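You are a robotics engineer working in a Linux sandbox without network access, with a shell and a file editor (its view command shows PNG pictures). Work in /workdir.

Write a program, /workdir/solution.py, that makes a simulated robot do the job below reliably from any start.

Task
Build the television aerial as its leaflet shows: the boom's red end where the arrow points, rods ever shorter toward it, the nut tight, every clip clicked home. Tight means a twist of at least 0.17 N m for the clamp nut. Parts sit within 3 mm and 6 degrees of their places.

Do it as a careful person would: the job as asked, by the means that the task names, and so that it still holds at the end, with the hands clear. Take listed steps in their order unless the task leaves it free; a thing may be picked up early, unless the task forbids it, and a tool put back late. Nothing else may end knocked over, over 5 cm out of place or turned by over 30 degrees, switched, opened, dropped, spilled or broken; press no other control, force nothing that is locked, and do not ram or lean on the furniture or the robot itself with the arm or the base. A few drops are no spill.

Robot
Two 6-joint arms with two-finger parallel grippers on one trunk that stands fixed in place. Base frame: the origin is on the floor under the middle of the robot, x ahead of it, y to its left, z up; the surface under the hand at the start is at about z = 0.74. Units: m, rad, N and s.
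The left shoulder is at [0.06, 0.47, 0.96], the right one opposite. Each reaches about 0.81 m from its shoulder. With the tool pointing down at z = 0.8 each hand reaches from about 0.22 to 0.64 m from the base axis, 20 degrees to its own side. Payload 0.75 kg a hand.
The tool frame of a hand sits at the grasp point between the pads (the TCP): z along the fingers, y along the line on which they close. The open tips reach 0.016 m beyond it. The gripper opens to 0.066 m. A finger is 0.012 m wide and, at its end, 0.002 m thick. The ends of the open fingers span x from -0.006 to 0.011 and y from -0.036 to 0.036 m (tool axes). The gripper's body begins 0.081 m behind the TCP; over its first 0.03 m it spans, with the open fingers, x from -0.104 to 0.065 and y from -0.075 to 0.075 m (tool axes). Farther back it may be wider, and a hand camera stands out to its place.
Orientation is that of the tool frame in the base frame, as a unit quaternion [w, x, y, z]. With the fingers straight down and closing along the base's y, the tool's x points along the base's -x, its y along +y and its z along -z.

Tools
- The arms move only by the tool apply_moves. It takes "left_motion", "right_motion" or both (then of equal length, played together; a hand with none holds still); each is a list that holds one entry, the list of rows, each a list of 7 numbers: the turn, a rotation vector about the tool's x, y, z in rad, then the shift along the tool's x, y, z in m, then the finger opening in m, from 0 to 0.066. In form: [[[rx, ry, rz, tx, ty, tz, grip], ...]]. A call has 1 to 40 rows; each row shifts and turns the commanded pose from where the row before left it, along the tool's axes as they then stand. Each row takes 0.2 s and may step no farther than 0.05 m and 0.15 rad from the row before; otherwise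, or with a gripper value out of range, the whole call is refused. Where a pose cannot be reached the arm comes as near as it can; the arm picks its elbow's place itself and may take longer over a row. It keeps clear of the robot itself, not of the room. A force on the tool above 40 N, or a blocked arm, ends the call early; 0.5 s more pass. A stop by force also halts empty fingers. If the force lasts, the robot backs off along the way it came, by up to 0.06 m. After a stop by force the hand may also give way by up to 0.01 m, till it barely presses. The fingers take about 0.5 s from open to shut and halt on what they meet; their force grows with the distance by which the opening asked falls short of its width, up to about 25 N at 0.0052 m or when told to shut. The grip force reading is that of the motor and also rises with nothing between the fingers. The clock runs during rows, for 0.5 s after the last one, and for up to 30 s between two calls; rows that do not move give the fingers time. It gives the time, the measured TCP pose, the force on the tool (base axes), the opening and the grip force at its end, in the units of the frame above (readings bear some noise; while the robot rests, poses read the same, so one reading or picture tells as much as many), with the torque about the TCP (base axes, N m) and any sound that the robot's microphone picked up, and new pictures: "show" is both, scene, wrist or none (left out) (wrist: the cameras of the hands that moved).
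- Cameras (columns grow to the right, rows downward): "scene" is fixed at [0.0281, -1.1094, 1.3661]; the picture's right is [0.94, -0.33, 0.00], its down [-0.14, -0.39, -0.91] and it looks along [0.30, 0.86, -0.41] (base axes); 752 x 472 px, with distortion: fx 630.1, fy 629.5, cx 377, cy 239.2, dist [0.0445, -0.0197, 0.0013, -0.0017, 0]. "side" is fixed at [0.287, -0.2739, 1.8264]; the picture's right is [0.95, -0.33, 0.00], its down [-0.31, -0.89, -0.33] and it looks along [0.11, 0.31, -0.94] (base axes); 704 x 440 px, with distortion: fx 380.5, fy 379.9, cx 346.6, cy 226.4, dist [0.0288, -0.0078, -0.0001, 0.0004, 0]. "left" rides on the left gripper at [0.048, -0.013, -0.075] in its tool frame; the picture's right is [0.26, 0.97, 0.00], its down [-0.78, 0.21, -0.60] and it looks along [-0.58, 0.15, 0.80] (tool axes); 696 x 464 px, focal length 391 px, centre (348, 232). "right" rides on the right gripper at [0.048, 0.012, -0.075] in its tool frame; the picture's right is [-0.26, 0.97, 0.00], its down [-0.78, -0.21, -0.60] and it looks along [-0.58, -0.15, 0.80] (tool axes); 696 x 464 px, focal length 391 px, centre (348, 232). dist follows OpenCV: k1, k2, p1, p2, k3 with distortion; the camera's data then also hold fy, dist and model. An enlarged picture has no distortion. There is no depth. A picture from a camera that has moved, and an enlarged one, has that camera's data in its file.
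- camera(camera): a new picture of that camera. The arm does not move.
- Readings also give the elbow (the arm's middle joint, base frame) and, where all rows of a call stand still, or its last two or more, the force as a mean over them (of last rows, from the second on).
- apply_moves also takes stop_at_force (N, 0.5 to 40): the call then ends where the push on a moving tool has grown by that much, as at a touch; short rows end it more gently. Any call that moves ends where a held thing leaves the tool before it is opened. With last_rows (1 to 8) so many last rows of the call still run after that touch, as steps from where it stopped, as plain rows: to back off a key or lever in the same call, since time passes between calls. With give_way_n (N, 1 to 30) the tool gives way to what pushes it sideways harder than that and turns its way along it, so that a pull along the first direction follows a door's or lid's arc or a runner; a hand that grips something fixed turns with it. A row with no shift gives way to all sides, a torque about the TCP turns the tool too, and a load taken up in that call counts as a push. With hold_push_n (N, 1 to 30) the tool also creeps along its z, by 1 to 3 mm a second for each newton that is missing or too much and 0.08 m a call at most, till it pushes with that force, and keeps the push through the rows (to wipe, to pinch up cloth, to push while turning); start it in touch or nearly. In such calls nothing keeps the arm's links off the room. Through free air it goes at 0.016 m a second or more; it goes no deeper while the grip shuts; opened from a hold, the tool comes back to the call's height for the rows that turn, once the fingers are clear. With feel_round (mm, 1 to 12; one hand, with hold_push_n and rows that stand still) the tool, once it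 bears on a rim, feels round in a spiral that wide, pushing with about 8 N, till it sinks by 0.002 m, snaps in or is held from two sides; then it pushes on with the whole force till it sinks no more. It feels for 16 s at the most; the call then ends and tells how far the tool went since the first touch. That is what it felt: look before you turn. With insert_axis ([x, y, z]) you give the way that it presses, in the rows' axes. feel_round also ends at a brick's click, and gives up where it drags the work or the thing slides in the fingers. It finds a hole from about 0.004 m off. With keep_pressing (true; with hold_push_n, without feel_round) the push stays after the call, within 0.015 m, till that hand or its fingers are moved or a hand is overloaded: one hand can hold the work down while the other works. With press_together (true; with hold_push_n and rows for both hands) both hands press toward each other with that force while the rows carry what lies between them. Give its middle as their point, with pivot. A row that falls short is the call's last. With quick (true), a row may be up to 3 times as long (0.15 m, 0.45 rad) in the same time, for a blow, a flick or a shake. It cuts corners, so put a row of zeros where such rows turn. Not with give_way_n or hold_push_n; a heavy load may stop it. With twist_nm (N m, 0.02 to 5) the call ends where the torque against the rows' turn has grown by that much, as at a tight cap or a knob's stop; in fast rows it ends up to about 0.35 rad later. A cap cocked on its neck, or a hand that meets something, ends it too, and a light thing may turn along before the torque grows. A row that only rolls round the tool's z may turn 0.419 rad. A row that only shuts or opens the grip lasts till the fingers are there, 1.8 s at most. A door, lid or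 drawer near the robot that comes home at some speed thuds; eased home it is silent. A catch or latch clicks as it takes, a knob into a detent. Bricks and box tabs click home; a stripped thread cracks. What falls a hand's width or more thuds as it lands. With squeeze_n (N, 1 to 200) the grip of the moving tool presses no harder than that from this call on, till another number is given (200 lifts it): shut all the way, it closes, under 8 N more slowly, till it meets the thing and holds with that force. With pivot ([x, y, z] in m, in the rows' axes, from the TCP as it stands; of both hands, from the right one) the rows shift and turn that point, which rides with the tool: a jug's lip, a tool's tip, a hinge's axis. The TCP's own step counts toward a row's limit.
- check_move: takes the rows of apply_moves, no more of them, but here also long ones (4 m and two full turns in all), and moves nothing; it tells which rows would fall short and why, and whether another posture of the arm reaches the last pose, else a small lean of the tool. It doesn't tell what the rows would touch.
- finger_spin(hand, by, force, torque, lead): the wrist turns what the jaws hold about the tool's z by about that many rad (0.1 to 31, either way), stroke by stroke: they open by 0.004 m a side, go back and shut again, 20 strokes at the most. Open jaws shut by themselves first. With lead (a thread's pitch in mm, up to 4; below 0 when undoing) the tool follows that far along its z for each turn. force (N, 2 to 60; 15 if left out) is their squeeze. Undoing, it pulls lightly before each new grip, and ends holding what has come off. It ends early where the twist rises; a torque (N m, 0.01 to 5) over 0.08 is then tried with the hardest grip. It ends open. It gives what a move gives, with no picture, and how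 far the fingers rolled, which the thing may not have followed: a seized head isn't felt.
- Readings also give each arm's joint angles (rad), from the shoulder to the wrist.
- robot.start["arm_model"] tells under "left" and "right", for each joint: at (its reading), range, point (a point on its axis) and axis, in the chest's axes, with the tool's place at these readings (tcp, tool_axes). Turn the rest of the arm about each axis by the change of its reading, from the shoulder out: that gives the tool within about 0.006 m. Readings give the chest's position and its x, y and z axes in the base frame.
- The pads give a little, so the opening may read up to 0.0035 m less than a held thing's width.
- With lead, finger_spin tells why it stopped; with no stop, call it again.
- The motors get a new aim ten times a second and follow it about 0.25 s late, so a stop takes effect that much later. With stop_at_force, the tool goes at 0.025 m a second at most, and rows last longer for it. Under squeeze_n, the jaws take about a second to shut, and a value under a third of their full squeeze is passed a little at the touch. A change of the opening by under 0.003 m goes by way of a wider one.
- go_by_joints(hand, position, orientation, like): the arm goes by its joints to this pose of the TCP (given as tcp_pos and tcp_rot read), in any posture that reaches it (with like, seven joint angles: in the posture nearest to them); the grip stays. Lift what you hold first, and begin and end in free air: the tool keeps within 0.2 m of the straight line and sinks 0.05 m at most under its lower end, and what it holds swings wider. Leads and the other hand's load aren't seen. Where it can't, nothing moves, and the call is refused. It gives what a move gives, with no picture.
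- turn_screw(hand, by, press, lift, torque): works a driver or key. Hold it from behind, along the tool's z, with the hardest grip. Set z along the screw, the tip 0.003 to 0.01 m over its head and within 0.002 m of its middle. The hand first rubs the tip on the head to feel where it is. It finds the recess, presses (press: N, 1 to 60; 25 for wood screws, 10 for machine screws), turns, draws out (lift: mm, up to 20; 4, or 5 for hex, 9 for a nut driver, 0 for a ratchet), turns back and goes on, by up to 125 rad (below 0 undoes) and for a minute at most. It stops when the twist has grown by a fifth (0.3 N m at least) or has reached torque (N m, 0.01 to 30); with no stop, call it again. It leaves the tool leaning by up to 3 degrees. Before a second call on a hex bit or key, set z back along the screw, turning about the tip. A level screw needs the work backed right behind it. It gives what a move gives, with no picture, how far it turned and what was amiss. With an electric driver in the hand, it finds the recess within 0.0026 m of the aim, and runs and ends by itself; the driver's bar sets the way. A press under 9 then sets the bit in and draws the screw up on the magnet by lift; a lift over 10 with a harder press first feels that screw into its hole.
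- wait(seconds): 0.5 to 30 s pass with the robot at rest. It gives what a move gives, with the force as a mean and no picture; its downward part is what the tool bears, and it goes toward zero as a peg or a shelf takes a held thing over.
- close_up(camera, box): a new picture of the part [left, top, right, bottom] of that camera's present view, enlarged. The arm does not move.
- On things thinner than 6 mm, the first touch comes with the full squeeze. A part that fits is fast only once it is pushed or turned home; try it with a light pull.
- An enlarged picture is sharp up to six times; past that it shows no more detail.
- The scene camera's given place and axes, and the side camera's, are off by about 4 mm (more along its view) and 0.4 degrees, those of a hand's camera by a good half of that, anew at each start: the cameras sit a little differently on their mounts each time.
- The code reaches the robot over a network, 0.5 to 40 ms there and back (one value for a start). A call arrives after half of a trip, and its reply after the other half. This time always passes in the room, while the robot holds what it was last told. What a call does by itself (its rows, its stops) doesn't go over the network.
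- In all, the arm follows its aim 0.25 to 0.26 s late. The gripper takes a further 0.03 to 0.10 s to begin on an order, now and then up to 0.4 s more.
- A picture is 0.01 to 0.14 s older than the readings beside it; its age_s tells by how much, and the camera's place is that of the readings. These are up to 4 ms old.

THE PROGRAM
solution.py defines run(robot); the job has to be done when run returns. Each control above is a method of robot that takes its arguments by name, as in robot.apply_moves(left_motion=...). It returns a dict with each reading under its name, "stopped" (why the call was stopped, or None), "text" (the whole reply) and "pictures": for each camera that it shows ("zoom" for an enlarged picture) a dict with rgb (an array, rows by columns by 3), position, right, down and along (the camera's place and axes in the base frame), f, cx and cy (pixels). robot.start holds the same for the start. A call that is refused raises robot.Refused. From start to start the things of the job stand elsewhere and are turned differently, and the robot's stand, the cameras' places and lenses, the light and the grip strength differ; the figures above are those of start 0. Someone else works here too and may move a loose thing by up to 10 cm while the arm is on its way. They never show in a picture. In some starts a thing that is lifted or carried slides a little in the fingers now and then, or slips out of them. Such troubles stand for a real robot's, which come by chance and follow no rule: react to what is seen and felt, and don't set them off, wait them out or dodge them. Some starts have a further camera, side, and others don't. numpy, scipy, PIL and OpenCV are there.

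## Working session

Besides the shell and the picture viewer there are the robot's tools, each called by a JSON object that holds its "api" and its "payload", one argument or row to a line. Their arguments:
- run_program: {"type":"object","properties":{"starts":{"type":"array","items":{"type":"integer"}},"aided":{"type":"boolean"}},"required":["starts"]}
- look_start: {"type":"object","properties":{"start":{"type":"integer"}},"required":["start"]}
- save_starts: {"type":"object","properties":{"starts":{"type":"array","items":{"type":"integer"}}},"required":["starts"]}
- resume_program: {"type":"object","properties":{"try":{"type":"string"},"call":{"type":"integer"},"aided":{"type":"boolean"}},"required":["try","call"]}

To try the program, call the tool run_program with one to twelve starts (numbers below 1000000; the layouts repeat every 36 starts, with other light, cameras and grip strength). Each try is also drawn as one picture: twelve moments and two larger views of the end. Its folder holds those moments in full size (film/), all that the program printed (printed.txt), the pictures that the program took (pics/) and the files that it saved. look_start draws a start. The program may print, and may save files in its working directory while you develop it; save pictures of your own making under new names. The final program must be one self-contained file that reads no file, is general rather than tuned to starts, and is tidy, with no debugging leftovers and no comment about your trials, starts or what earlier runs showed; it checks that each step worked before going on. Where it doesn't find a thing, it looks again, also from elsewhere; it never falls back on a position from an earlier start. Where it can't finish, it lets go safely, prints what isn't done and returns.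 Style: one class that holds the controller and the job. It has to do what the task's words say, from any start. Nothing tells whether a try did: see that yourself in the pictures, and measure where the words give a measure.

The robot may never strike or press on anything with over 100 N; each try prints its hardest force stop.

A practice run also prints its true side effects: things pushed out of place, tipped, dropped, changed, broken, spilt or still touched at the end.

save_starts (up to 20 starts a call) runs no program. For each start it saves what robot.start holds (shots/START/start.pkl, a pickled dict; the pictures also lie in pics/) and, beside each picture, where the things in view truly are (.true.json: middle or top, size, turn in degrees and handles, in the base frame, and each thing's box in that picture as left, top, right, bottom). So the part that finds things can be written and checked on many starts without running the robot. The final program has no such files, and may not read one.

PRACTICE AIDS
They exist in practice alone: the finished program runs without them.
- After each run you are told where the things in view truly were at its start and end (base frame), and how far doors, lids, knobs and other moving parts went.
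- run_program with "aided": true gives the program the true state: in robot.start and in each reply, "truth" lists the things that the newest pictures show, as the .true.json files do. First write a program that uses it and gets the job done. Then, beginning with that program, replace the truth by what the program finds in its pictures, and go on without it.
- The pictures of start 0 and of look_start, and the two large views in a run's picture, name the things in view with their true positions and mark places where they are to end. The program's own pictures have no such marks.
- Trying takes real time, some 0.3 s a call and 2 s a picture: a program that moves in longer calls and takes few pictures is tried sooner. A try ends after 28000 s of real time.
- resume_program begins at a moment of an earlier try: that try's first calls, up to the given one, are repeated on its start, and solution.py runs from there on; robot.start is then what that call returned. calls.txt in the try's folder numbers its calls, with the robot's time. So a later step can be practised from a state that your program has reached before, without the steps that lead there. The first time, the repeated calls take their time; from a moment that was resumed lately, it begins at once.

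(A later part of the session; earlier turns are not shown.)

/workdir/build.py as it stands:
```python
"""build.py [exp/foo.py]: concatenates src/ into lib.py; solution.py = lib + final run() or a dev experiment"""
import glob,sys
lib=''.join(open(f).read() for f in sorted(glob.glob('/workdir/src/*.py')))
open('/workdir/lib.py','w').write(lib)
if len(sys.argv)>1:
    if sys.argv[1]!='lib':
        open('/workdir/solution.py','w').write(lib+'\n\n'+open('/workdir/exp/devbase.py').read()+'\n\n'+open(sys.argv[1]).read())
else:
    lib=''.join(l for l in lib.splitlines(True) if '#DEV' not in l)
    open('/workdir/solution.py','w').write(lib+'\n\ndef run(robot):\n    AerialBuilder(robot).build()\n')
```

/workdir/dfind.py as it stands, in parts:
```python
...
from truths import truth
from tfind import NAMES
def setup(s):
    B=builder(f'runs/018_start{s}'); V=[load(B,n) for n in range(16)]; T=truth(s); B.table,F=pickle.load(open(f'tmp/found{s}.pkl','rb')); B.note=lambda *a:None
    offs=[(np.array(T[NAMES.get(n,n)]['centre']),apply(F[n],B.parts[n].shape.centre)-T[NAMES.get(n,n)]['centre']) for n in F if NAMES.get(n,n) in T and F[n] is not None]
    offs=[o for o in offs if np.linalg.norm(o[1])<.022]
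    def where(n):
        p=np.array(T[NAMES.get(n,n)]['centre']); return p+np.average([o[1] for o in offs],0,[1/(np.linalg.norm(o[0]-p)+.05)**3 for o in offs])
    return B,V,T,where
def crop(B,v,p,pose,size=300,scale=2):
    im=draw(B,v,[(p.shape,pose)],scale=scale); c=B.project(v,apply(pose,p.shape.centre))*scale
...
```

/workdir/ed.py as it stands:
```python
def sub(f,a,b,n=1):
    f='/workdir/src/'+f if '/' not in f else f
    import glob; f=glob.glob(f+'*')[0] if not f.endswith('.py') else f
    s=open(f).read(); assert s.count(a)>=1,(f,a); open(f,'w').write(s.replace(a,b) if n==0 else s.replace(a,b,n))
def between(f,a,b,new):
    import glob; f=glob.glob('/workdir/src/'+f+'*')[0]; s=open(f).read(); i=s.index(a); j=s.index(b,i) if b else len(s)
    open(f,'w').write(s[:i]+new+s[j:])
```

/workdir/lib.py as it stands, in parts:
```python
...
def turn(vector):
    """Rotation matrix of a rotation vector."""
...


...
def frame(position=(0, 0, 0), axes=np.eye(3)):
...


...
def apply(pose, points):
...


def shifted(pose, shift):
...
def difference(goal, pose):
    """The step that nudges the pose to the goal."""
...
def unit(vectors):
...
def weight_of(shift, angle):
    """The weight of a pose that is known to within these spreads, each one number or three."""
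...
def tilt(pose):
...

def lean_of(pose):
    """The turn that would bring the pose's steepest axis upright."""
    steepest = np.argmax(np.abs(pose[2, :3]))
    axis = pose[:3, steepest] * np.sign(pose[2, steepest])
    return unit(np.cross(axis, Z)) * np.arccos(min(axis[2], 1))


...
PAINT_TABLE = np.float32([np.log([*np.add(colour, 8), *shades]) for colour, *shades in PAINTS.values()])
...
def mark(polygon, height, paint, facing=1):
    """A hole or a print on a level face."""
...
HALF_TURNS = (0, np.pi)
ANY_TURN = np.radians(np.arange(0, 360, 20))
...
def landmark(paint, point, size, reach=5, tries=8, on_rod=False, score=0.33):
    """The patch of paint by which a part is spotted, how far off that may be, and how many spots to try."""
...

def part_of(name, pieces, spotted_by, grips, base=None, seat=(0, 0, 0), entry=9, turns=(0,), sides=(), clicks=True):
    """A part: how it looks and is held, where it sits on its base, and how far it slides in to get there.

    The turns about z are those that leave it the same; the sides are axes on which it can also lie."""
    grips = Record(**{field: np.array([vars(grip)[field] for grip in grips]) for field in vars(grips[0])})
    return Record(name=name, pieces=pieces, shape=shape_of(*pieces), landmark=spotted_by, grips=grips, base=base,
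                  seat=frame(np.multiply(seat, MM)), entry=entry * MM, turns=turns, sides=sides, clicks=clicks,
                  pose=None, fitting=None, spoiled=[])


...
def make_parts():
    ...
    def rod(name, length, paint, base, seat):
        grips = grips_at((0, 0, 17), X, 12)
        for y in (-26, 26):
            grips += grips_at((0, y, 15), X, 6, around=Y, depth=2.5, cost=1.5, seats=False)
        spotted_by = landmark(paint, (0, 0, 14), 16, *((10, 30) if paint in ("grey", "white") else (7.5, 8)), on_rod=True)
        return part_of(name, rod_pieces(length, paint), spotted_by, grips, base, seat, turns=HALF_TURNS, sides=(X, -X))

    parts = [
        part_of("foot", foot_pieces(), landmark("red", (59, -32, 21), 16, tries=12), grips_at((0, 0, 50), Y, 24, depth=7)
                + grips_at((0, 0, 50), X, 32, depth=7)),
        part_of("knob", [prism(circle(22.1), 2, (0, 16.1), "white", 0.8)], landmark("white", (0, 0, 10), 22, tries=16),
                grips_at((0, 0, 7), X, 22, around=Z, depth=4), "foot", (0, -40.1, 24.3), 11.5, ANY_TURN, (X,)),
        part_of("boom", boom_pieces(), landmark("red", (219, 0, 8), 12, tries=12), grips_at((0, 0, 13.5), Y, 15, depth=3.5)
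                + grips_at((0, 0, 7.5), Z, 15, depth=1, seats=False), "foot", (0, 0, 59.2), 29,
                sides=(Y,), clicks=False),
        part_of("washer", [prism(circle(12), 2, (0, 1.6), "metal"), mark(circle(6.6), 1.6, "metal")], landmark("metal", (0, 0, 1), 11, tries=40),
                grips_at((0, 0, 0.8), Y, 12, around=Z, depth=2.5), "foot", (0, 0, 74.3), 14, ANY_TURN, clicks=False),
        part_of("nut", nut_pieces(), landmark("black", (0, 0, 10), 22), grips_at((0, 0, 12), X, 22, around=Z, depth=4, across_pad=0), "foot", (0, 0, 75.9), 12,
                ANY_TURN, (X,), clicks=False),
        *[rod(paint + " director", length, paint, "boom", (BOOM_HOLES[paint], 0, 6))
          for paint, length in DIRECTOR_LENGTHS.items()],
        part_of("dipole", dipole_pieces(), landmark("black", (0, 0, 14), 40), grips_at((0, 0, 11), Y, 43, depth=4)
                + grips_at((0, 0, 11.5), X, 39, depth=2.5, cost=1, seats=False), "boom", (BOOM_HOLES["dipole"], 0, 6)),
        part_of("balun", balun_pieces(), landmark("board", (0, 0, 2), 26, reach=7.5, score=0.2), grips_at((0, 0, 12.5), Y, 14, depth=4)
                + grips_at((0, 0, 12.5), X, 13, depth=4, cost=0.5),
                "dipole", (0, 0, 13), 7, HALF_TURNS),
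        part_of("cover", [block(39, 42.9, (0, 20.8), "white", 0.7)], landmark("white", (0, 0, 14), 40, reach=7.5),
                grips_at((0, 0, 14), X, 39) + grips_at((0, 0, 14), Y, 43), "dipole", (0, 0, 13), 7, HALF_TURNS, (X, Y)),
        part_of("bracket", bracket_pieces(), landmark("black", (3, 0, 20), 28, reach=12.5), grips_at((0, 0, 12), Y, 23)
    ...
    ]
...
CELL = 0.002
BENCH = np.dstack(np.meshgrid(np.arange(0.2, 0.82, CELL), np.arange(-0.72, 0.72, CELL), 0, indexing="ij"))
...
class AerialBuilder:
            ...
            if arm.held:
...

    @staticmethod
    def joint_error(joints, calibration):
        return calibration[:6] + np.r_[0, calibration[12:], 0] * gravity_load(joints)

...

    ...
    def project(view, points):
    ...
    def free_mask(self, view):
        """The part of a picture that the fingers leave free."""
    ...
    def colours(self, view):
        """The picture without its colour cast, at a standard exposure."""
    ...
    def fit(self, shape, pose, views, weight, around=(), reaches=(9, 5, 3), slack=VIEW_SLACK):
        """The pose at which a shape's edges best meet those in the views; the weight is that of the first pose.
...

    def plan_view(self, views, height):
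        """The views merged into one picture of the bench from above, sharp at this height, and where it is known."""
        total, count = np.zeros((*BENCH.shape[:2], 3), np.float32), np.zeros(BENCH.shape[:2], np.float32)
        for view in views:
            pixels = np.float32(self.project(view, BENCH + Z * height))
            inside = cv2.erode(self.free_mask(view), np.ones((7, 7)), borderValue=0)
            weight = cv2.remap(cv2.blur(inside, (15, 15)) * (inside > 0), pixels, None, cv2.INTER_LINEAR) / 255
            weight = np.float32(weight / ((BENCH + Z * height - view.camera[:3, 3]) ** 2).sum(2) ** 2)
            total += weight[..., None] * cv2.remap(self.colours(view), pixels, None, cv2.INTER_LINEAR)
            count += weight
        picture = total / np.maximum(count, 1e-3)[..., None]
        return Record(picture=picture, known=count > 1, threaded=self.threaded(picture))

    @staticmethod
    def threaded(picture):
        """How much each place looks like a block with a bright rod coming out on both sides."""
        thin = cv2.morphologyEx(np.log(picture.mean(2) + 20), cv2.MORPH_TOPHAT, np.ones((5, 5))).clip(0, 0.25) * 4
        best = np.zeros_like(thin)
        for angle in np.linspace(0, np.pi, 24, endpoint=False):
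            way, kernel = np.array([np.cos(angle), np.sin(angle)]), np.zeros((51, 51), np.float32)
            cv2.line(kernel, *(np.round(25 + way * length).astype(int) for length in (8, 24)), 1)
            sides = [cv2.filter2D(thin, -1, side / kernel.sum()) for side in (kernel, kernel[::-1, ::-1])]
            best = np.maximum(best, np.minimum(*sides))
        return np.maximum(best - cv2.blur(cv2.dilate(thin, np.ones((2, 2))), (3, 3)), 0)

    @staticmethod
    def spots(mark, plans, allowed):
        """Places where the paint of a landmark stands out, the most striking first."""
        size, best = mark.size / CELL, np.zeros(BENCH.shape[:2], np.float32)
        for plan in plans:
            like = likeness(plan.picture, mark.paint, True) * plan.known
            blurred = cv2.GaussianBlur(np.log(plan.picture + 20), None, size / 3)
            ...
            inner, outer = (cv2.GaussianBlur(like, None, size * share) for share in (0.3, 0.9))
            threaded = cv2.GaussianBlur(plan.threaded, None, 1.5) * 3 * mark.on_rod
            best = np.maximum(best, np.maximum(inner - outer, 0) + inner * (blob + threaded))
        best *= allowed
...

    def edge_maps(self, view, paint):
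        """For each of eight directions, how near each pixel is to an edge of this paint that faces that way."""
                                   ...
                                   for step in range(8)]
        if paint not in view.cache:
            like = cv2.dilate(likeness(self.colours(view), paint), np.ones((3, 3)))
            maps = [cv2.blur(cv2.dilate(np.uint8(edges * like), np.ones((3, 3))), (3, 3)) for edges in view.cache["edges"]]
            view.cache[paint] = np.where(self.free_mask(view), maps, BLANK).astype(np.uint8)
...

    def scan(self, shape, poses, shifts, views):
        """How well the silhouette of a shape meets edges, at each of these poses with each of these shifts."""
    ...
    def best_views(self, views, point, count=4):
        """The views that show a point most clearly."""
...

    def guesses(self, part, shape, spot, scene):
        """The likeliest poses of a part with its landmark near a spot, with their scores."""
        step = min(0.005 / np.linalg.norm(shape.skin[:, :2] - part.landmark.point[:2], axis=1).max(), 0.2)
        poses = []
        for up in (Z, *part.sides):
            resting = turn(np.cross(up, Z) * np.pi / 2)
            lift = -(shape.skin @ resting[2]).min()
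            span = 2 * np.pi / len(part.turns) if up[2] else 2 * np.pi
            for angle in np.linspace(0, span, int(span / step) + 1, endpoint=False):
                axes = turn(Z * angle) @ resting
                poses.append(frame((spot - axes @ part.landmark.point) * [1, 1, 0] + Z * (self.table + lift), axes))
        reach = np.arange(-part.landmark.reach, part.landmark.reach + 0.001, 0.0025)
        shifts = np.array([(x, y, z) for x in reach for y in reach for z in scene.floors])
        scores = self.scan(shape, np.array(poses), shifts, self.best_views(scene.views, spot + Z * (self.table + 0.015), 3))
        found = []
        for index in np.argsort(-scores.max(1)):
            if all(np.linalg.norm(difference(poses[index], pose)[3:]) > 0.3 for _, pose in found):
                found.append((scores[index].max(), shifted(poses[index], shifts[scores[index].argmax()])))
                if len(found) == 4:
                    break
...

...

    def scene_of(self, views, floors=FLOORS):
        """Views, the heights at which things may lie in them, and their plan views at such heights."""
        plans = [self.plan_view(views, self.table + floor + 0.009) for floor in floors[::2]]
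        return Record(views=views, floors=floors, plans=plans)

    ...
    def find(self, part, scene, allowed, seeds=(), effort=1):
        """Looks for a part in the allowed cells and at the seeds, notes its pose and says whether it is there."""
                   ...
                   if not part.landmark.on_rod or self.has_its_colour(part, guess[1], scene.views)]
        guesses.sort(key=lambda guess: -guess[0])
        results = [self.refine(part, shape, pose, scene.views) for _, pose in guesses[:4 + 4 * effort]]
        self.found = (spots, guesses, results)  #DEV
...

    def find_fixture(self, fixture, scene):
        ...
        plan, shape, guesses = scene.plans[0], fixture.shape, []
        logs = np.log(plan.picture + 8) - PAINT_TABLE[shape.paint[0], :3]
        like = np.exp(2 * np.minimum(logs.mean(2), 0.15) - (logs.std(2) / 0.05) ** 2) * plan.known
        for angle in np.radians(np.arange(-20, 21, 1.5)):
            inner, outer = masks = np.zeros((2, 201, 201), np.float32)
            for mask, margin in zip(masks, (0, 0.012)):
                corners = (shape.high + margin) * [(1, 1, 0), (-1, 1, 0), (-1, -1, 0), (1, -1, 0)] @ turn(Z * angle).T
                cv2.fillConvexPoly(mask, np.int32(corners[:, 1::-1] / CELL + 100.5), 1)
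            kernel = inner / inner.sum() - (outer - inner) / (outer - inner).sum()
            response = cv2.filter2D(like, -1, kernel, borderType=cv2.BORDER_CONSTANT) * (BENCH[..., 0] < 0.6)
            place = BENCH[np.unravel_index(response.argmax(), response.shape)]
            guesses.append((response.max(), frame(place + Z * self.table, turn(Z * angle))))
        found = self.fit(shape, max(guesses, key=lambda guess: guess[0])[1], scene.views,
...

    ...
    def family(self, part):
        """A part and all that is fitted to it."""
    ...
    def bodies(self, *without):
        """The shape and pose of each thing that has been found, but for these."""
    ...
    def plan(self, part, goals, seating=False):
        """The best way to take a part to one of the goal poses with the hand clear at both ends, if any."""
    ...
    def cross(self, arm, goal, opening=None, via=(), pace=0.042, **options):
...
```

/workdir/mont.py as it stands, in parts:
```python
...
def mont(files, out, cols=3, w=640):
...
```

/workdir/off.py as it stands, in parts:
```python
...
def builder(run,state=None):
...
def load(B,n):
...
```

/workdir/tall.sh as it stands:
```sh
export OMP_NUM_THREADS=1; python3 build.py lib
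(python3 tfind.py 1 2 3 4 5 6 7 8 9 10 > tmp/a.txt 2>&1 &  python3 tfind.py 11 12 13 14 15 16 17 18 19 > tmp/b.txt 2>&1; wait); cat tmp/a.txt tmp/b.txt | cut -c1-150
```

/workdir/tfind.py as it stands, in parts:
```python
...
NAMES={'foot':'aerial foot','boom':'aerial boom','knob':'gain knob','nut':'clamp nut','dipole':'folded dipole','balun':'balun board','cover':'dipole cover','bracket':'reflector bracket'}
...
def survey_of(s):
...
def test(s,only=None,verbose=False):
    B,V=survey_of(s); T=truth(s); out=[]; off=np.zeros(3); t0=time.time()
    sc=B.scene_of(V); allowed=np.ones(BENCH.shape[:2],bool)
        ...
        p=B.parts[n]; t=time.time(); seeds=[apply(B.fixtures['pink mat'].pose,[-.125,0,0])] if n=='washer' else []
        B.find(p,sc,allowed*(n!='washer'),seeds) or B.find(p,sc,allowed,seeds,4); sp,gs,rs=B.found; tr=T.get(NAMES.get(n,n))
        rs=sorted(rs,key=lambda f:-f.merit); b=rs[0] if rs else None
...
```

View /workdir/tmp/m.png

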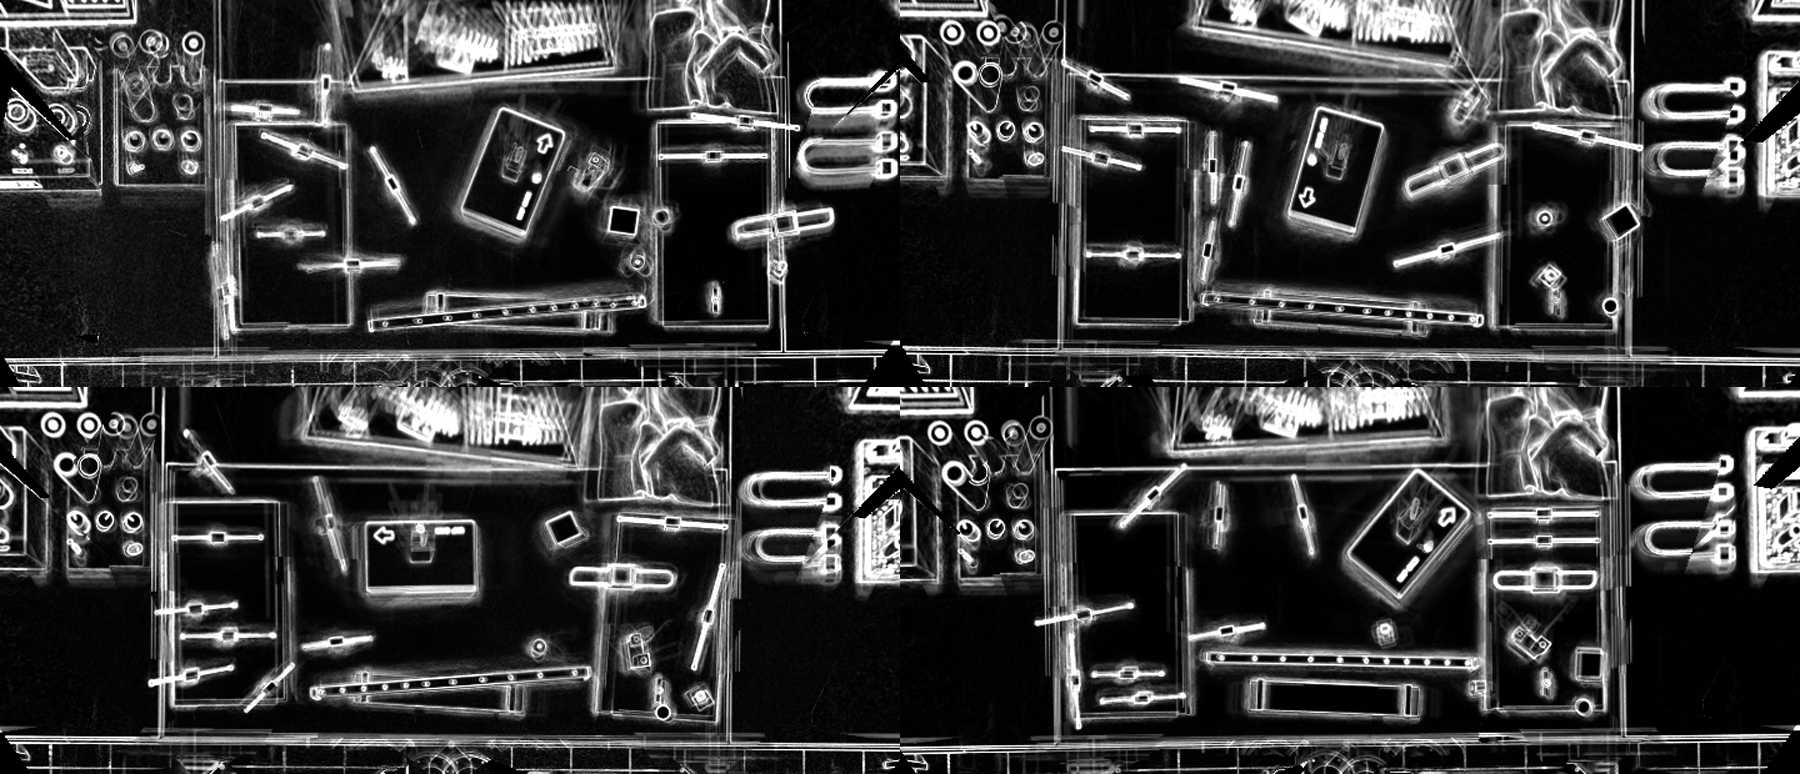

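```bash
cd /workdir && export OMP_NUM_THREADS=1 && python3 - <<'EOF'
from ed import *
between('57','    def plan_view(','    @staticmethod\n    def spots','''    def plan_view(self, views, height):
        """The views merged into one picture of the bench from above, sharp at this height, and one of their edges."""
        total, count = np.zeros((*BENCH.shape[:2], 4), np.float32), np.zeros(BENCH.shape[:2], np.float32)
        for view in views:
            pixels = np.float32(self.project(view, BENCH + Z * height))
            inside = cv2.erode(self.free_mask(view), np.ones((7, 7)), borderValue=0)
            weight = cv2.remap(cv2.blur(inside, (15, 15)) * (inside > 0), pixels, None, cv2.INTER_LINEAR) / 255
            weight = np.float32(weight / ((BENCH + Z * height - view.camera[:3, 3]) ** 2).sum(2) ** 2)
            layers = np.dstack([self.colours(view), cv2.blur(self.edges(view).max(0), (3, 3))])
            total += weight[..., None] * cv2.remap(layers, pixels, None, cv2.INTER_LINEAR)
            count += weight
        total /= np.maximum(count, 1e-3)[..., None]
        edges = total[..., 3] / 255
        return Record(picture=total[..., :3].copy(), edges=edges, known=count > 1, threaded=self.threaded(edges))

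    @staticmethod
    def threaded(edges):
        """How much each place looks like a plain block with a rod coming out on both sides."""
        def along(first, last, aside=0):
            kernel = np.zeros((53, 53), np.float32)
            cv2.line(kernel, *(np.int32(26.5 + axes @ [length, aside]) for length in (first, last)), 1)
            return cv2.filter2D(edges, -1, kernel / kernel.sum())

        best = np.zeros_like(edges)
        for angle in np.linspace(0, np.pi, 30, endpoint=False):
            axes = turn(Z * angle)[:2, :2]
            around = np.maximum(along(-3, 3), (along(-24, 24, 6) + along(-24, 24, -6)) / 2)
            best = np.maximum(best, np.minimum(along(8, 24), along(-8, -24)) - around)
        return best

''')
sub('57','''            threaded = cv2.GaussianBlur(plan.threaded, None, 1.5) * 3 * mark.on_rod
            best = np.maximum(best, np.maximum(inner - outer, 0) + inner * (blob + threaded))''','''            striking = np.maximum(inner - outer, 0) + inner * blob
            if mark.on_rod:
                striking = striking / 4 + inner * cv2.GaussianBlur(plan.threaded, None, 1) * 4
            best = np.maximum(best, striking)''')
between('57','    def edge_maps(','        if paint not in view.cache','''    def edges(self, view):
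        """For each of eight directions, how much each pixel is on an edge that faces that way."""
        if "edges" not in view.cache:
            image = cv2.GaussianBlur(self.colours(view), None, 0.7)
            across, down = (cv2.Sobel(image, -1, *order) / 4 for order in ((1, 0), (0, 1)))
            a, b, c = ((first * second).mean(2) for first, second in ((across, across), (down, down), (across, down)))
            strength = np.hypot(a - b, 2 * c)
            merit = strength / (strength + image.mean(2) + 20)
            angle = np.arctan2(2 * c, a - b)
            view.cache["edges"] = np.uint8([255 * merit * np.maximum(np.cos(angle - step * np.pi / 4), 0) ** 2
                                            for step in range(8)])
        return view.cache["edges"]

    def edge_maps(self, view, paint):
        """For each direction, how near each pixel is to an edge of this paint."""
''')
sub('57','for edges in view.cache["edges"]]','for edges in self.edges(view)]')
sub('57','for floor in floors[::2]]','for floor in floors]')
between('57','        logs = np.log(plan.picture + 8)','            place = BENCH[np.unravel','''        logs = np.log(plan.picture + 8) - PAINT_TABLE[shape.paint[0], :3]
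        like = np.exp(-(logs.mean(2) / 0.35) ** 2 - (logs.std(2) / 0.05) ** 2) * plan.known
        for angle in np.radians(np.arange(-20, 20.5)):
            inside, outline = np.zeros((2, 201, 201), np.float32)
            corners = shape.high * [(1, 1, 0), (-1, 1, 0), (-1, -1, 0), (1, -1, 0)] @ turn(Z * angle).T
            corners = np.int32(corners[:, 1::-1] / CELL + 100.5)
            cv2.fillConvexPoly(inside, corners, 1)
            cv2.polylines(outline, [corners], True, 1, 2)
            response = (cv2.filter2D(like, -1, inside) * cv2.filter2D(plan.edges.clip(0, 0.3), -1, outline)
                        * (BENCH[..., 0] < 0.6))
''')
sub('10','''*((10, 30) if paint in ("grey", "white") else (7.5, 8))''','''7.5, 12 if paint in ("grey", "white") else 6''')
EOF
sh tall.sh | grep -v ' | ' | grep -v 'high reflector.*?0+0'; grep -h ' | ' tmp/a.txt tmp/b.txt | grep '0\.[0-4]'
```

```text
1 off [ 0.33 -0.48 -0.49] t 26
2 off [3.31 5.28 0.72] t 31
3 off [ 7.19 -0.18  3.46] t 30
  knob: err 896.3 tilt 0+0 score 0.59 other 0.65 rank 11 t 0.5
4 off [-4.02  1.32 -0.5 ] t 46
  orange director: err 4.9 tilt 0+0 score 0.49 other -0.21 rank 8 t 4.8
5 off [-1.39  3.11 -1.37] t 38
  boom: err 1.9 tilt 0+7 score 0.89 other 0.30 rank 2 t 7.3
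  orange director: err 3.9 tilt 0+0 score 0.54 other -0.24 rank 9 t 3.8
6 off [2.49 4.22 3.84] t 44
7 off [-4.99 -2.02  1.05] t 44
8 off [ -1.57 -10.96   0.96] t 44
  knob: err 544.5 tilt 33+57 score 0.57 other 0.94 rank 7 t 0.6
9 off [ 6.53 -5.24  2.24] t 42
10 off [9.22 3.73 5.29] t 38
  orange director: err 3.8 tilt 0+0 score 0.54 other -0.22 rank 20 t 3.8
11 off [ 1.85 -3.37 -0.79] t 28
  orange director: err 2.4 tilt 0+0 score 0.55 other -0.09 rank 7 t 3.1
12 off [6.24 8.66 2.74] t 30
13 off [3.47 1.42 1.51] t 31
14 off [-1.57 -0.16  0.69] t 34
  boom: err 2.1 tilt 90+10 score 0.79 other 0.25 rank 2 t 7.3
  bracket: err -1.0 tilt ?94+0 score 0.58 other 0.36 rank 3 t 1.1
  grey director: err 6.3 tilt 0+90 score 0.41 other -0.20 rank 0 t 1.2
15 off [ 7.16 -3.48  2.59] t 42
  orange director: err -1.0 tilt 0+0 score 0.13 other 1.24 rank -1 t 4.1
  blue director: err 4.5 tilt 0+0 score 0.56 other -0.18 rank 6 t 3.4
16 off [ 2.58 -3.72  0.14] t 45
17 off [ 4.94 -5.55  0.4 ] t 44
18 off [-2.98  0.66  4.03] t 43
  knob: err 2.4 tilt 0+0 score 0.64 other 0.90 rank 0 t 0.7
19 off [ 1.56 -2.29 -1.25] t 41
  yellow director: err 1.4 tilt 0+0 score 0.34 other 0.00 rank 3 t 0.7
```

```bash
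cd /workdir && export OMP_NUM_THREADS=1 && python3 - <<'EOF'
from ed import *
sub('57','striking / 4 + inner','striking / 10 + inner')
sub('10','''7.5, 12 if paint in ("grey", "white") else 6''','''7.5, 10''')
sub('/workdir/dfind.py',"B=builder(f'runs/018_start{s}'); V=[load(B,n) for n in range(16)];","B,V=survey_of(s);")
sub('/workdir/dfind.py',"import NAMES","import NAMES,survey_of")
sub('/workdir/dfind.py',"    return B,V,T,where","    B.F=F\n    return B,V,T,where")
EOF
python3 build.py lib; python3 - <<'EOF'
from dfind import *
ims=[]
for s,n in ((3,'knob'),(8,'knob'),(14,'grey director'),(19,'yellow director'),(14,'boom'),(5,'boom')):
    B,V,T,where=setup(s); p=B.parts[n]; w=where(n); sc=B.scene_of(V)
    B.find(p,sc,np.linalg.norm(BENCH[...,:2]-w[:2],axis=2)<(.02 if n!='boom' else .25),[w]); sp,gs,rs=B.found; f=max(rs,key=lambda f:f.merit)
    print(s,n,w,[(round(r.merit),round(r.score,2),round(np.degrees(tilt(r.pose)))) for r in rs])
    vs=B.best_views(V,apply(f.pose,p.shape.centre),3); ims+=[crop(B,v,p,f.pose,350,3) for v in vs]+[np.zeros((350,350,3),np.uint8)]*(3-len(vs))
mont(ims,'tmp/m.png',6,300)
EOF
```

```text
3 knob [ 0.41 -0.47  0.76] [(47, np.float64(0.65), 0), (49, np.float64(0.66), 0), (28, np.float64(0.48), 90), (24, np.float64(0.44), 90), (26, np.float64(0.46), 90), (28, np.float64(0.48), 90), (26, np.float64(0.46), 90), (16, np.float64(0.39), 70)]
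8 knob [ 0.33 -0.59  0.75] [(47, np.float64(0.61), 90), (41, np.float64(0.57), 90), (44, np.float64(0.59), 90), (38, np.float64(0.56), 13), (43, np.float64(0.61), 100), (35, np.float64(0.53), 12), (35, np.float64(0.52), 90), (33, np.float64(0.51), 90)]
14 grey director [0.42 0.33 0.75] [(44, np.float64(0.41), 90), (44, np.float64(0.41), 90), (42, np.float64(0.4), 90), (45, np.float64(0.41), 90), (65, np.float64(0.52), 0), (42, np.float64(0.46), 90), (35, np.float64(0.4), 90), (38, np.float64(0.41), 90)]
19 yellow director [0.31 0.37 0.76] [(35, np.float64(0.34), 0), (35, np.float64(0.34), 0), (-3, np.float64(0.24), 90), (-3, np.float64(0.24), 90), (1, np.float64(0.25), 90), (0, np.float64(0.25), 90), (-4, np.float64(0.24), 90), (-4, np.float64(0.23), 90)]
14 boom [0.39 0.09 0.75] [(1028, np.float64(0.79), 100), (827, np.float64(0.65), 8), (332, np.float64(0.44), 98), (334, np.float64(0.46), 81), (189, np.float64(0.35), 7), (144, np.float64(0.43), 90), (211, np.float64(0.37), 8), (239, np.float64(0.48), 90)]
5 boom [0.31 0.   0.76] [(735, np.float64(0.9), 97), (303, np.float64(0.51), 96), (806, np.float64(0.89), 7), (47, np.float64(0.29), 102), (22, np.float64(0.27), 79), (237, np.float64(0.44), 6), (222, np.float64(0.44), 82), (221, np.float64(0.43), 8)]
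```

View /workdir/tmp/m.png

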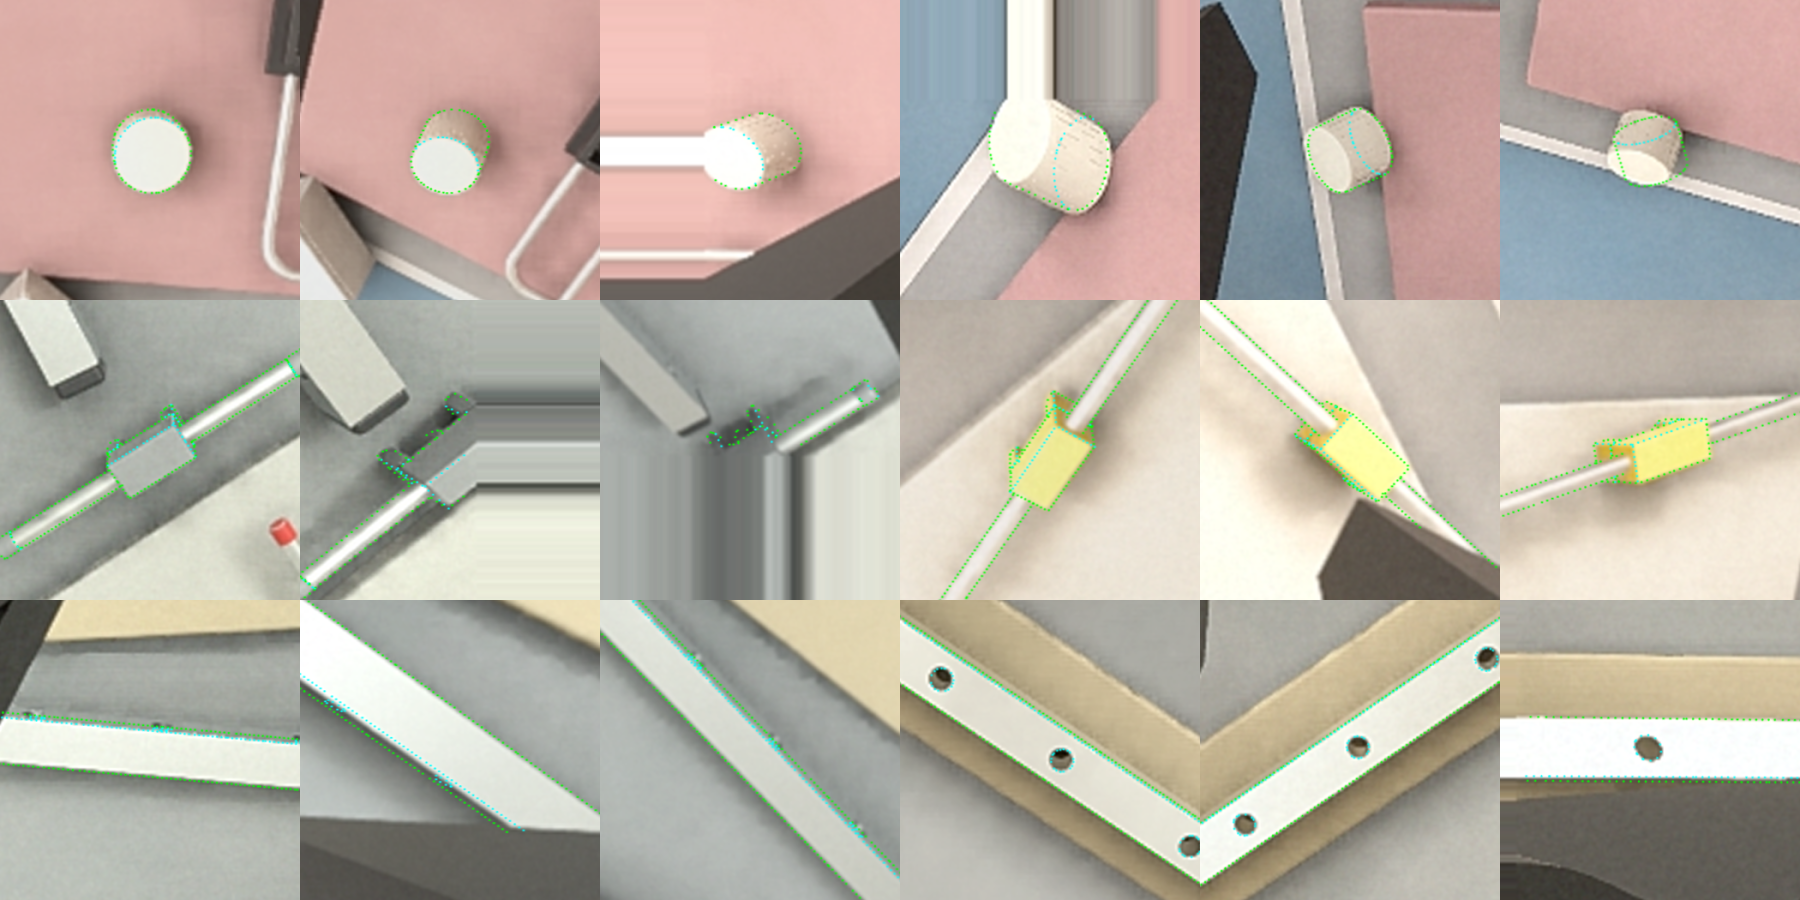

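```bash
cd /workdir && export OMP_NUM_THREADS=1 && python3 - <<'EOF'
from ed import *
sub('00','def lean_of(pose):','''def upright(axis):
    """The turn that brings an axis upright."""
    across = np.cross(axis, Z) if axis[2] > -0.999 else Y
    return unit(across) * np.arccos(np.clip(axis[2], -1, 1))


def lean_of(pose):''')
sub('00','''    axis = pose[:3, steepest] * np.sign(pose[2, steepest])
    return unit(np.cross(axis, Z)) * np.arccos(min(axis[2], 1))''','''    return upright(pose[:3, steepest] * np.sign(pose[2, steepest]))''')
sub('57','''            resting = turn(np.cross(up, Z) * np.pi / 2)''','''            resting = turn(upright(up))''')
sub('57','''span = 2 * np.pi / len(part.turns) if up[2] else 2 * np.pi''','''span = 2 * np.pi / len(part.turns) if abs(up[2]) == 1 else 2 * np.pi''')
sub('57','for up in (Z, *part.sides):','for up in (Z, *part.sides, *part.slants):')
between('57','        found = []\n        for index in np.argsort(-scores.max(1))','    def scene_of','''        best = [(row.max(), shifted(pose, shifts[row.argmax()])) for pose, row in zip(poses, scores)]
        return self.distinct(best, 4)

    @staticmethod
    def distinct(guesses, count):
        """The best few of these scored poses that differ from each other."""
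        found = []
        for score, pose in sorted(guesses, key=lambda guess: -guess[0]):
            if all(np.linalg.norm(difference(pose, other) / np.repeat([0.008, 0.3], 3)) > 1 for _, other in found):
                found.append((score, pose))
                if len(found) == count:
                    break
        return found

    @staticmethod
    def lying_weight(part, pose, shift, lean, yaw):
        """The weight of the pose of a part that lies on the bench. The boom lies flat on its long faces."""
        weight = weight_of(shift, [lean, lean, yaw])
        weight[3:, 3:] += (part.name == "boom") * np.outer(pose[:3, 0], pose[:3, 0]) / 0.005 ** 2
        return weight

    def refine(self, part, shape, pose, views):
        """Fits a guess, lying level or aslant, and says how much of the pictures that explains."""
        around, results = self.bodies(*self.family(part)), []
        views = views if shape.radius > 0.1 else self.best_views(views, apply(pose, shape.centre), 5)
        for lean, reaches in ((0.15, (8, 6, 4, 3)), (0.004, (6, 4, 3)))[:1 + (np.linalg.norm(lean_of(pose)) < 0.01)]:
            found = self.fit(shape, pose, views, self.lying_weight(part, pose, 0.004, lean, 0.15), around, reaches)
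            found.merit = (1.1 if lean < 0.1 else 1) * (found.met.sum() - 0.2 * found.shown.sum())
            results.append(found)
        return max(results, key=lambda found: found.merit)

''')
sub('57','''        guesses.sort(key=lambda guess: -guess[0])
        results = [self.refine(part, shape, pose, scene.views) for _, pose in guesses[:4 + 4 * effort]]''','''        results = [self.refine(part, shape, pose, scene.views) for _, pose in self.distinct(guesses, 4 + 4 * effort)]''')
sub('10','turns=(0,), sides=(), clicks=True):','turns=(0,), sides=(),\n            slants=(), clicks=True):')
sub('10','turns=turns, sides=sides, clicks=clicks,','turns=turns, sides=sides,\n                  slants=[unit(Z + 0.55 * way) for way in slants], clicks=clicks,')
sub('10','sides=(X, -X))','sides=(X,))')
sub('10','11.5, ANY_TURN, (X,)),','11.5, ANY_TURN, (X,), (X,)),')
sub('10','ANY_TURN, (X,), clicks=False),','ANY_TURN, (X,), (X,), clicks=False),')
sub('10','(0, 0, 13), 7, HALF_TURNS),','(0, 0, 13), 7, HALF_TURNS, slants=(X, Y), clicks=False),')
sub('10','7.5, 10, on_rod=True)','7.5, 10, True, 0.36 if paint in ("grey", "white") else 0.25)')
sub('10','(59, -32, 21), 16, tries=12)','(59, -32, 21), 16, tries=12, score=0.42)')
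sub('10','(219, 0, 8), 12, tries=12)','(219, 0, 8), 12, tries=12, score=0.5)')
sub('/workdir/tfind.py',"B.find(p,sc,allowed*(n!='washer'),seeds)","B.find(p,sc,allowed*(n!='washer')*((BENCH[...,1]<st+.3) if n=='knob' else 1),seeds)")
EOF
sh tall.sh | grep -v ' | ' | grep -v 'high reflector.*?0+0'; grep -h ' | ' tmp/a.txt tmp/b.txt | grep '0\.[0-4]'
```

```text
1 off [ 0.33 -0.48 -0.49] t 29
2 off [3.31 5.28 0.72] t 35
3 off [ 7.19 -0.18  3.46] t 28
4 off [-4.02  1.32 -0.5 ] t 35
  orange director: err 4.9 tilt 0+0 score 0.49 other -0.02 rank 11 t 3.4
5 off [-1.39  3.11 -1.37] t 29
  orange director: err 3.9 tilt 0+0 score 0.54 other -0.01 rank 17 t 3.0
6 off [2.49 4.22 3.84] t 35
7 off [-4.99 -2.02  1.05] t 34
8 off [ -1.57 -10.96   0.96] t 32
  blue director: err 5.5 tilt 0+0 score 0.48 other -0.11 rank 10 t 2.8
9 off [ 6.46 -5.27  2.33] t 32
10 off [9.22 3.73 5.29] t 34
  orange director: err 3.8 tilt 0+0 score 0.54 other -0.07 rank 23 t 3.6
11 off [ 1.85 -3.37 -0.79] t 31
  orange director: err 2.4 tilt 0+0 score 0.55 other -0.12 rank 10 t 3.6
12 off [5.86 8.91 3.13] t 34
  nut: err 4.7 tilt 90-71 score 0.45 other 0.51 rank 0 t 0.5
13 off [3.38 1.4  1.67] t 27
14 off [-1.57 -0.16  0.69] t 28
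  bracket: err -1.0 tilt ?94+0 score 0.58 other 0.55 rank 3 t 0.9
  green director: err 6.5 tilt 0+90 score 0.44 other 0.00 rank 0 t 0.4
15 off [ 7.16 -3.48  2.59] t 30
  orange director: err 3.6 tilt 0+0 score 0.55 other -0.01 rank 28 t 3.1
  blue director: err 4.5 tilt 0+0 score 0.56 other -0.20 rank 8 t 0.7
16 off [ 2.58 -3.72  0.14] t 35
17 off [ 4.94 -5.55  0.4 ] t 35
  blue director: err 3.8 tilt 0+0 score 0.45 other -0.36 rank 8 t 1.1
18 off [-2.98  0.66  4.03] t 31
  knob: err 2.4 tilt 0+0 score 0.64 other 0.86 rank 0 t 0.5
19 off [ 1.56 -2.29 -1.25] t 32
  yellow director: err 1.4 tilt 0+0 score 0.34 other 0.00 rank 6 t 0.6
```

```bash
cd /workdir && export OMP_NUM_THREADS=1 && python3 - <<'EOF'
from ed import *
between('57','    def guesses(','    @staticmethod\n    def distinct','''    def guesses(self, part, shape, spot, scene):
        """The likeliest poses of a part with its landmark near a spot, for each way that it can lie, with scores."""
        step = min(0.005 / np.linalg.norm(shape.skin[:, :2] - part.landmark.point[:2], axis=1).max(), 0.2)
        reach = np.arange(-part.landmark.reach, part.landmark.reach + 0.001, 0.0025)
        shifts = np.array([(x, y, z) for x in reach for y in reach for z in scene.floors])
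        views, found = self.best_views(scene.views, spot + Z * (self.table + 0.015), 3), []
        for up in (Z, *part.sides, *part.slants):
            resting, poses = turn(upright(up)), []
            level = self.table - (shape.skin @ resting[2]).min()
            span = 2 * np.pi / len(part.turns) if abs(up[2]) == 1 else 2 * np.pi
            for angle in np.linspace(0, span, int(span / step) + 1, endpoint=False):
                axes = turn(Z * angle) @ resting
                poses.append(frame((spot - axes @ part.landmark.point) * [1, 1, 0] + Z * level, axes))
            scores = self.scan(shape, np.array(poses), shifts, views)
            found += self.distinct([(row.max(), shifted(pose, shifts[row.argmax()]))
                                    for pose, row in zip(poses, scores)], 2)
        return found

''')
sub('57','''        results = [self.refine(part, shape, pose, scene.views) for _, pose in self.distinct(guesses, 4 + 4 * effort)]''','''        guesses = self.distinct(guesses, 8 + 4 * effort)
        results = [self.refine(part, shape, pose, scene.views) for score, pose in guesses if score > 0.4 * guesses[0][0]]''')
sub('57','striking / 10 + inner','striking / 4 + inner')
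sub('/workdir/tfind.py',"((BENCH[...,1]<st+.3) if n=='knob' else 1)","(1 if n in ('foot','boom') else (BENCH[...,1]-st)*(1 if 'director' in n else -1)>-.13)")
EOF
sh tall.sh | grep -v ' | ' | grep -v 'high reflector.*?0+0' | tr '\n' ' ' | sed 's/off \[[^]]*\]//g'
```

```text
1  t 30 2  t 38 3  t 25   knob: err 0.8 tilt 0+5 score 0.78 other 0.71 rank 4 t 0.5 4  t 36 5  t 29 6  t 39 7  t 35 8  t 37 9  t 37 10  t 37 11  t 31   knob: err 2.4 tilt 0+0 score 0.76 other 0.86 rank 2 t 0.7 12  t 36 13  t 25 14  t 31   bracket: err -1.0 tilt ?94+0 score 0.58 other 0.55 rank 3 t 1.4 15  t 31 16  t 36 17  t 36   grey director: err 2.8 tilt 0+0 score 0.43 other 0.55 rank 0 t 1.5 18  t 37   knob: err 257.5 tilt 0+102 score 0.44 other 0.96 rank 14 t 0.8 19  t 36 
```

```bash
cd /workdir && export OMP_NUM_THREADS=1 && python3 - <<'EOF'
from dfind import *
ims=[]
for s,n in ((18,'knob'),(11,'knob'),(1,'balun'),(8,'balun')):
    B,V,T,where=setup(s); p=B.parts[n]; w=where(n); sc=B.scene_of(V)
    sp=B.spots(p.landmark,sc.plans,(BENCH[...,1]<0)&(BENCH[...,1]>-.6)&(BENCH[...,0]<.78)); d=np.linalg.norm(sp[:,:2]-w[:2],axis=1); print(d.argmin(),d.min(),sp[:8,:2].round(2).tolist())
    B.find(p,sc,np.linalg.norm(BENCH[...,:2]-w[:2],axis=2)<.02,[w]); sp,gs,rs=B.found; f=max(rs,key=lambda f:f.merit)
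    print(s,n,w,[(round(r.merit),float(round(r.score,2)),round(np.degrees(tilt(r.pose)))) for r in rs],[round(g[0]) for g in gs])
    vs=B.best_views(V,apply(f.pose,p.shape.centre),3); ims+=[crop(B,v,p,f.pose,350,5) for v in vs]+[np.zeros((350,350,3),np.uint8)]*(3-len(vs))
mont(ims,'tmp/m.png',6,260)
EOF
```

```text
0 0.003916173238974225 [[0.35, -0.52], [0.43, -0.45], [0.75, -0.53], [0.71, -0.53], [0.72, -0.0], [0.73, -0.0], [0.71, -0.31], [0.31, -0.12]]
18 knob [ 0.36 -0.52  0.76] [(64, 0.65, 0), (62, 0.67, 2), (35, 0.44, 90), (56, 0.63, 3), (60, 0.66, 2), (40, 0.5, 77), (58, 0.65, 3), (42, 0.52, 76)] [139, 106, 105, 105, 102, 98, 97, 95]
3 0.002043704233742199 [[0.36, -0.26], [0.71, -0.44], [0.77, -0.43], [0.29, -0.44], [0.73, -0.44], [0.72, -0.0], [0.71, -0.2], [0.24, -0.41]]
11 knob [ 0.3  -0.44  0.75] [(65, 0.76, 0), (59, 0.76, 1), (59, 0.77, 1), (58, 0.75, 1), (28, 0.44, 90), (28, 0.44, 90)] [179, 133, 133, 133, 126, 123]
0 0.008832934395931712 [[0.38, -0.18], [0.53, -0.14], [0.45, -0.28], [0.78, -0.59], [0.77, -0.58], [0.4, -0.02], [0.72, -0.05], [0.59, -0.25]]
1 balun [ 0.38 -0.18  0.75] [(53, 0.33, 19), (57, 0.33, 18), (55, 0.33, 19), (52, 0.32, 17), (8, 0.22, 11), (49, 0.34, 17), (-2, 0.19, 32), (53, 0.33, 18)] [201, 200, 191, 159, 135, 103, 93, 90, 78]
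0 0.013671584174593986 [[0.65, -0.35], [0.3, -0.38], [0.78, -0.11], [0.63, -0.47], [0.63, -0.51], [0.42, -0.33], [0.4, -0.33], [0.49, -0.34]]
8 balun [ 0.67 -0.35  0.75] [(98, 0.37, 0), (90, 0.35, 0)] [246, 204, 82, 80, 73, 72, 67, 60, 46, 43, 13]
```

View /workdir/tmp/m.png

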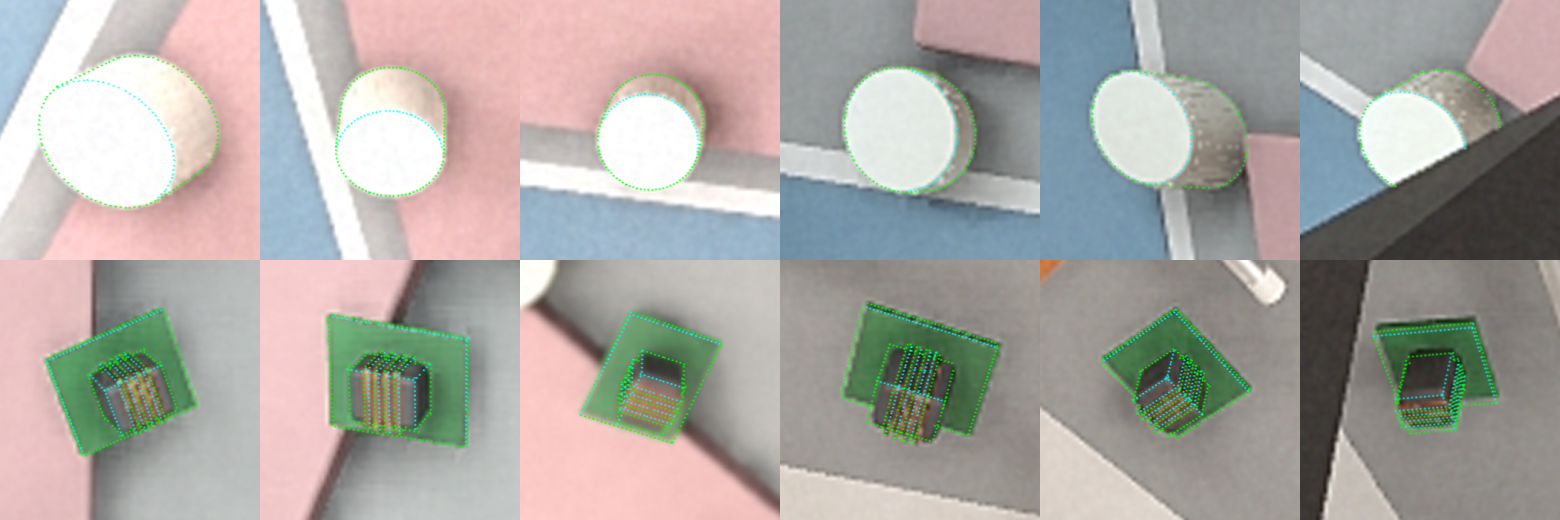

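```bash
cd /workdir
ls -t exp | head -12 | tr '\n' ' '; grep -l twist_nm exp/*.py; cat $(grep -l twist_nm exp/*.py | tail -1); cut -c1-130 runs/026_start0/log.txt | grep -v ' f[0-9]* ' | head -50
```

```text
sv.py e9.py e8.py devbase.py e6.py e7.py e5.py e4.py e3.py e2.py e1.py [294.6 c1]    ROBOT ['stopped in row 8 (right hand): the torque grew by the amount asked; the commanded pose is now the measured o
[297.0 c3] rolled -977 [-1. -9. -2.] 29.9 foot 1.55e+03
[297.0 c3]    settle [1.3 2.5 2.2] [-94.7 101.4  -0. ]
[298.2 c4]    settle [-0.1  0.7 -6.8] [ -2.4  12.7 -43.9]
[298.9 c5]    settle [-0.7 -0.5 -2.1] [ 2.3  5.3 -6.3]
[299.8 c6]    settle [-1.   0.3  0.6] [-0.2  3.1 -0.7]
[302.5 c9] rolled -984 [  5. -36.   6.] 19.4 foot 1.54e+03
[303.3 c10] rolled -983 [ 14. -41.  16.] 19.4 foot 1.55e+03
[304.1 c11] rolled -972 [ 24. -41.  20.] 19.4 foot 1.54e+03
[304.9 c12] rolled -962 [ 23. -31.  22.] 19.4 foot 1.55e+03
[305.7 c13] rolled -951 [ 24. -39.  19.] 19.4 foot 1.54e+03
[306.5 c14] rolled -942 [ 19. -38.  24.] 19.4 foot 1.54e+03
[307.3 c15] rolled -934 [ 18. -30.  25.] 19.4 foot 1.54e+03
[308.1 c16] rolled -923 [ 17. -27.  21.] 19.4 foot 1.54e+03
[308.9 c17] rolled -897 [ 11. -23.  28.] 19.4 foot 1.54e+03
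[309.7 c18] rolled -869 [-11.  -2.  32.] 19.4 foot 1.54e+03
[310.5 c19] rolled -841 [-14.  -6.  29.] 19.4 foot 1.54e+03
[311.3 c20] rolled -810 [-25.  -1.  33.] 19.4 foot 1.54e+03
[312.1 c21] rolled -785 [-12.  -5.  35.] 19.4 foot 1.54e+03
[312.9 c22] rolled -754 [ 11. -34.  34.] 19.4 foot 1.54e+03
[315.2 c24] SAVED tight
[315.2 c24] plan 3.42 right [ 0.3 -0.  -1. ]
[321.2 c27]    settle [-1.3 -0.7 -1.8] [-6.1 -0.6 -1.2]
[321.9 c28]    settle [-1.8  0.2 -0.6] [-4.2  4.2 -1.1]
[322.8 c29]    settle [ 1.3 -0.4 -0.8] [-0.2 -6.1 -2.6]
[323.8 c30]    settle [-0.4 -0.3 -2. ] [ 2.2  2.1 -5.1]
[325.6 c32] gripped dipole 37.8 32 25
[325.6 c32] Traceback (most recent call last):
  File "solution.py", line 1411, in run
    fit,vs=B.offer(k,p); B.fitting=fit; B.steer(a,fit,.014,.0004,vs); B.save('dipole above')
           ~~~~~~~^^^^^
  File "solution.py", line 1313, in offer
    self.take(part, plan)
    ~~~~~~~~~^^^^^^^^^^^^
  File "solution.py", line 1243, in take
    self.grasp(part, plan)
    ~~~~~~~~~~^^^^^^^^^^^^
  File "solution.py", line 1235, in grasp
    raise RuntimeError(f"the fingers did not close on the {part.name}")
RuntimeError: the fingers did not close on the dipole

[325.6 c32] SAVED 
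```

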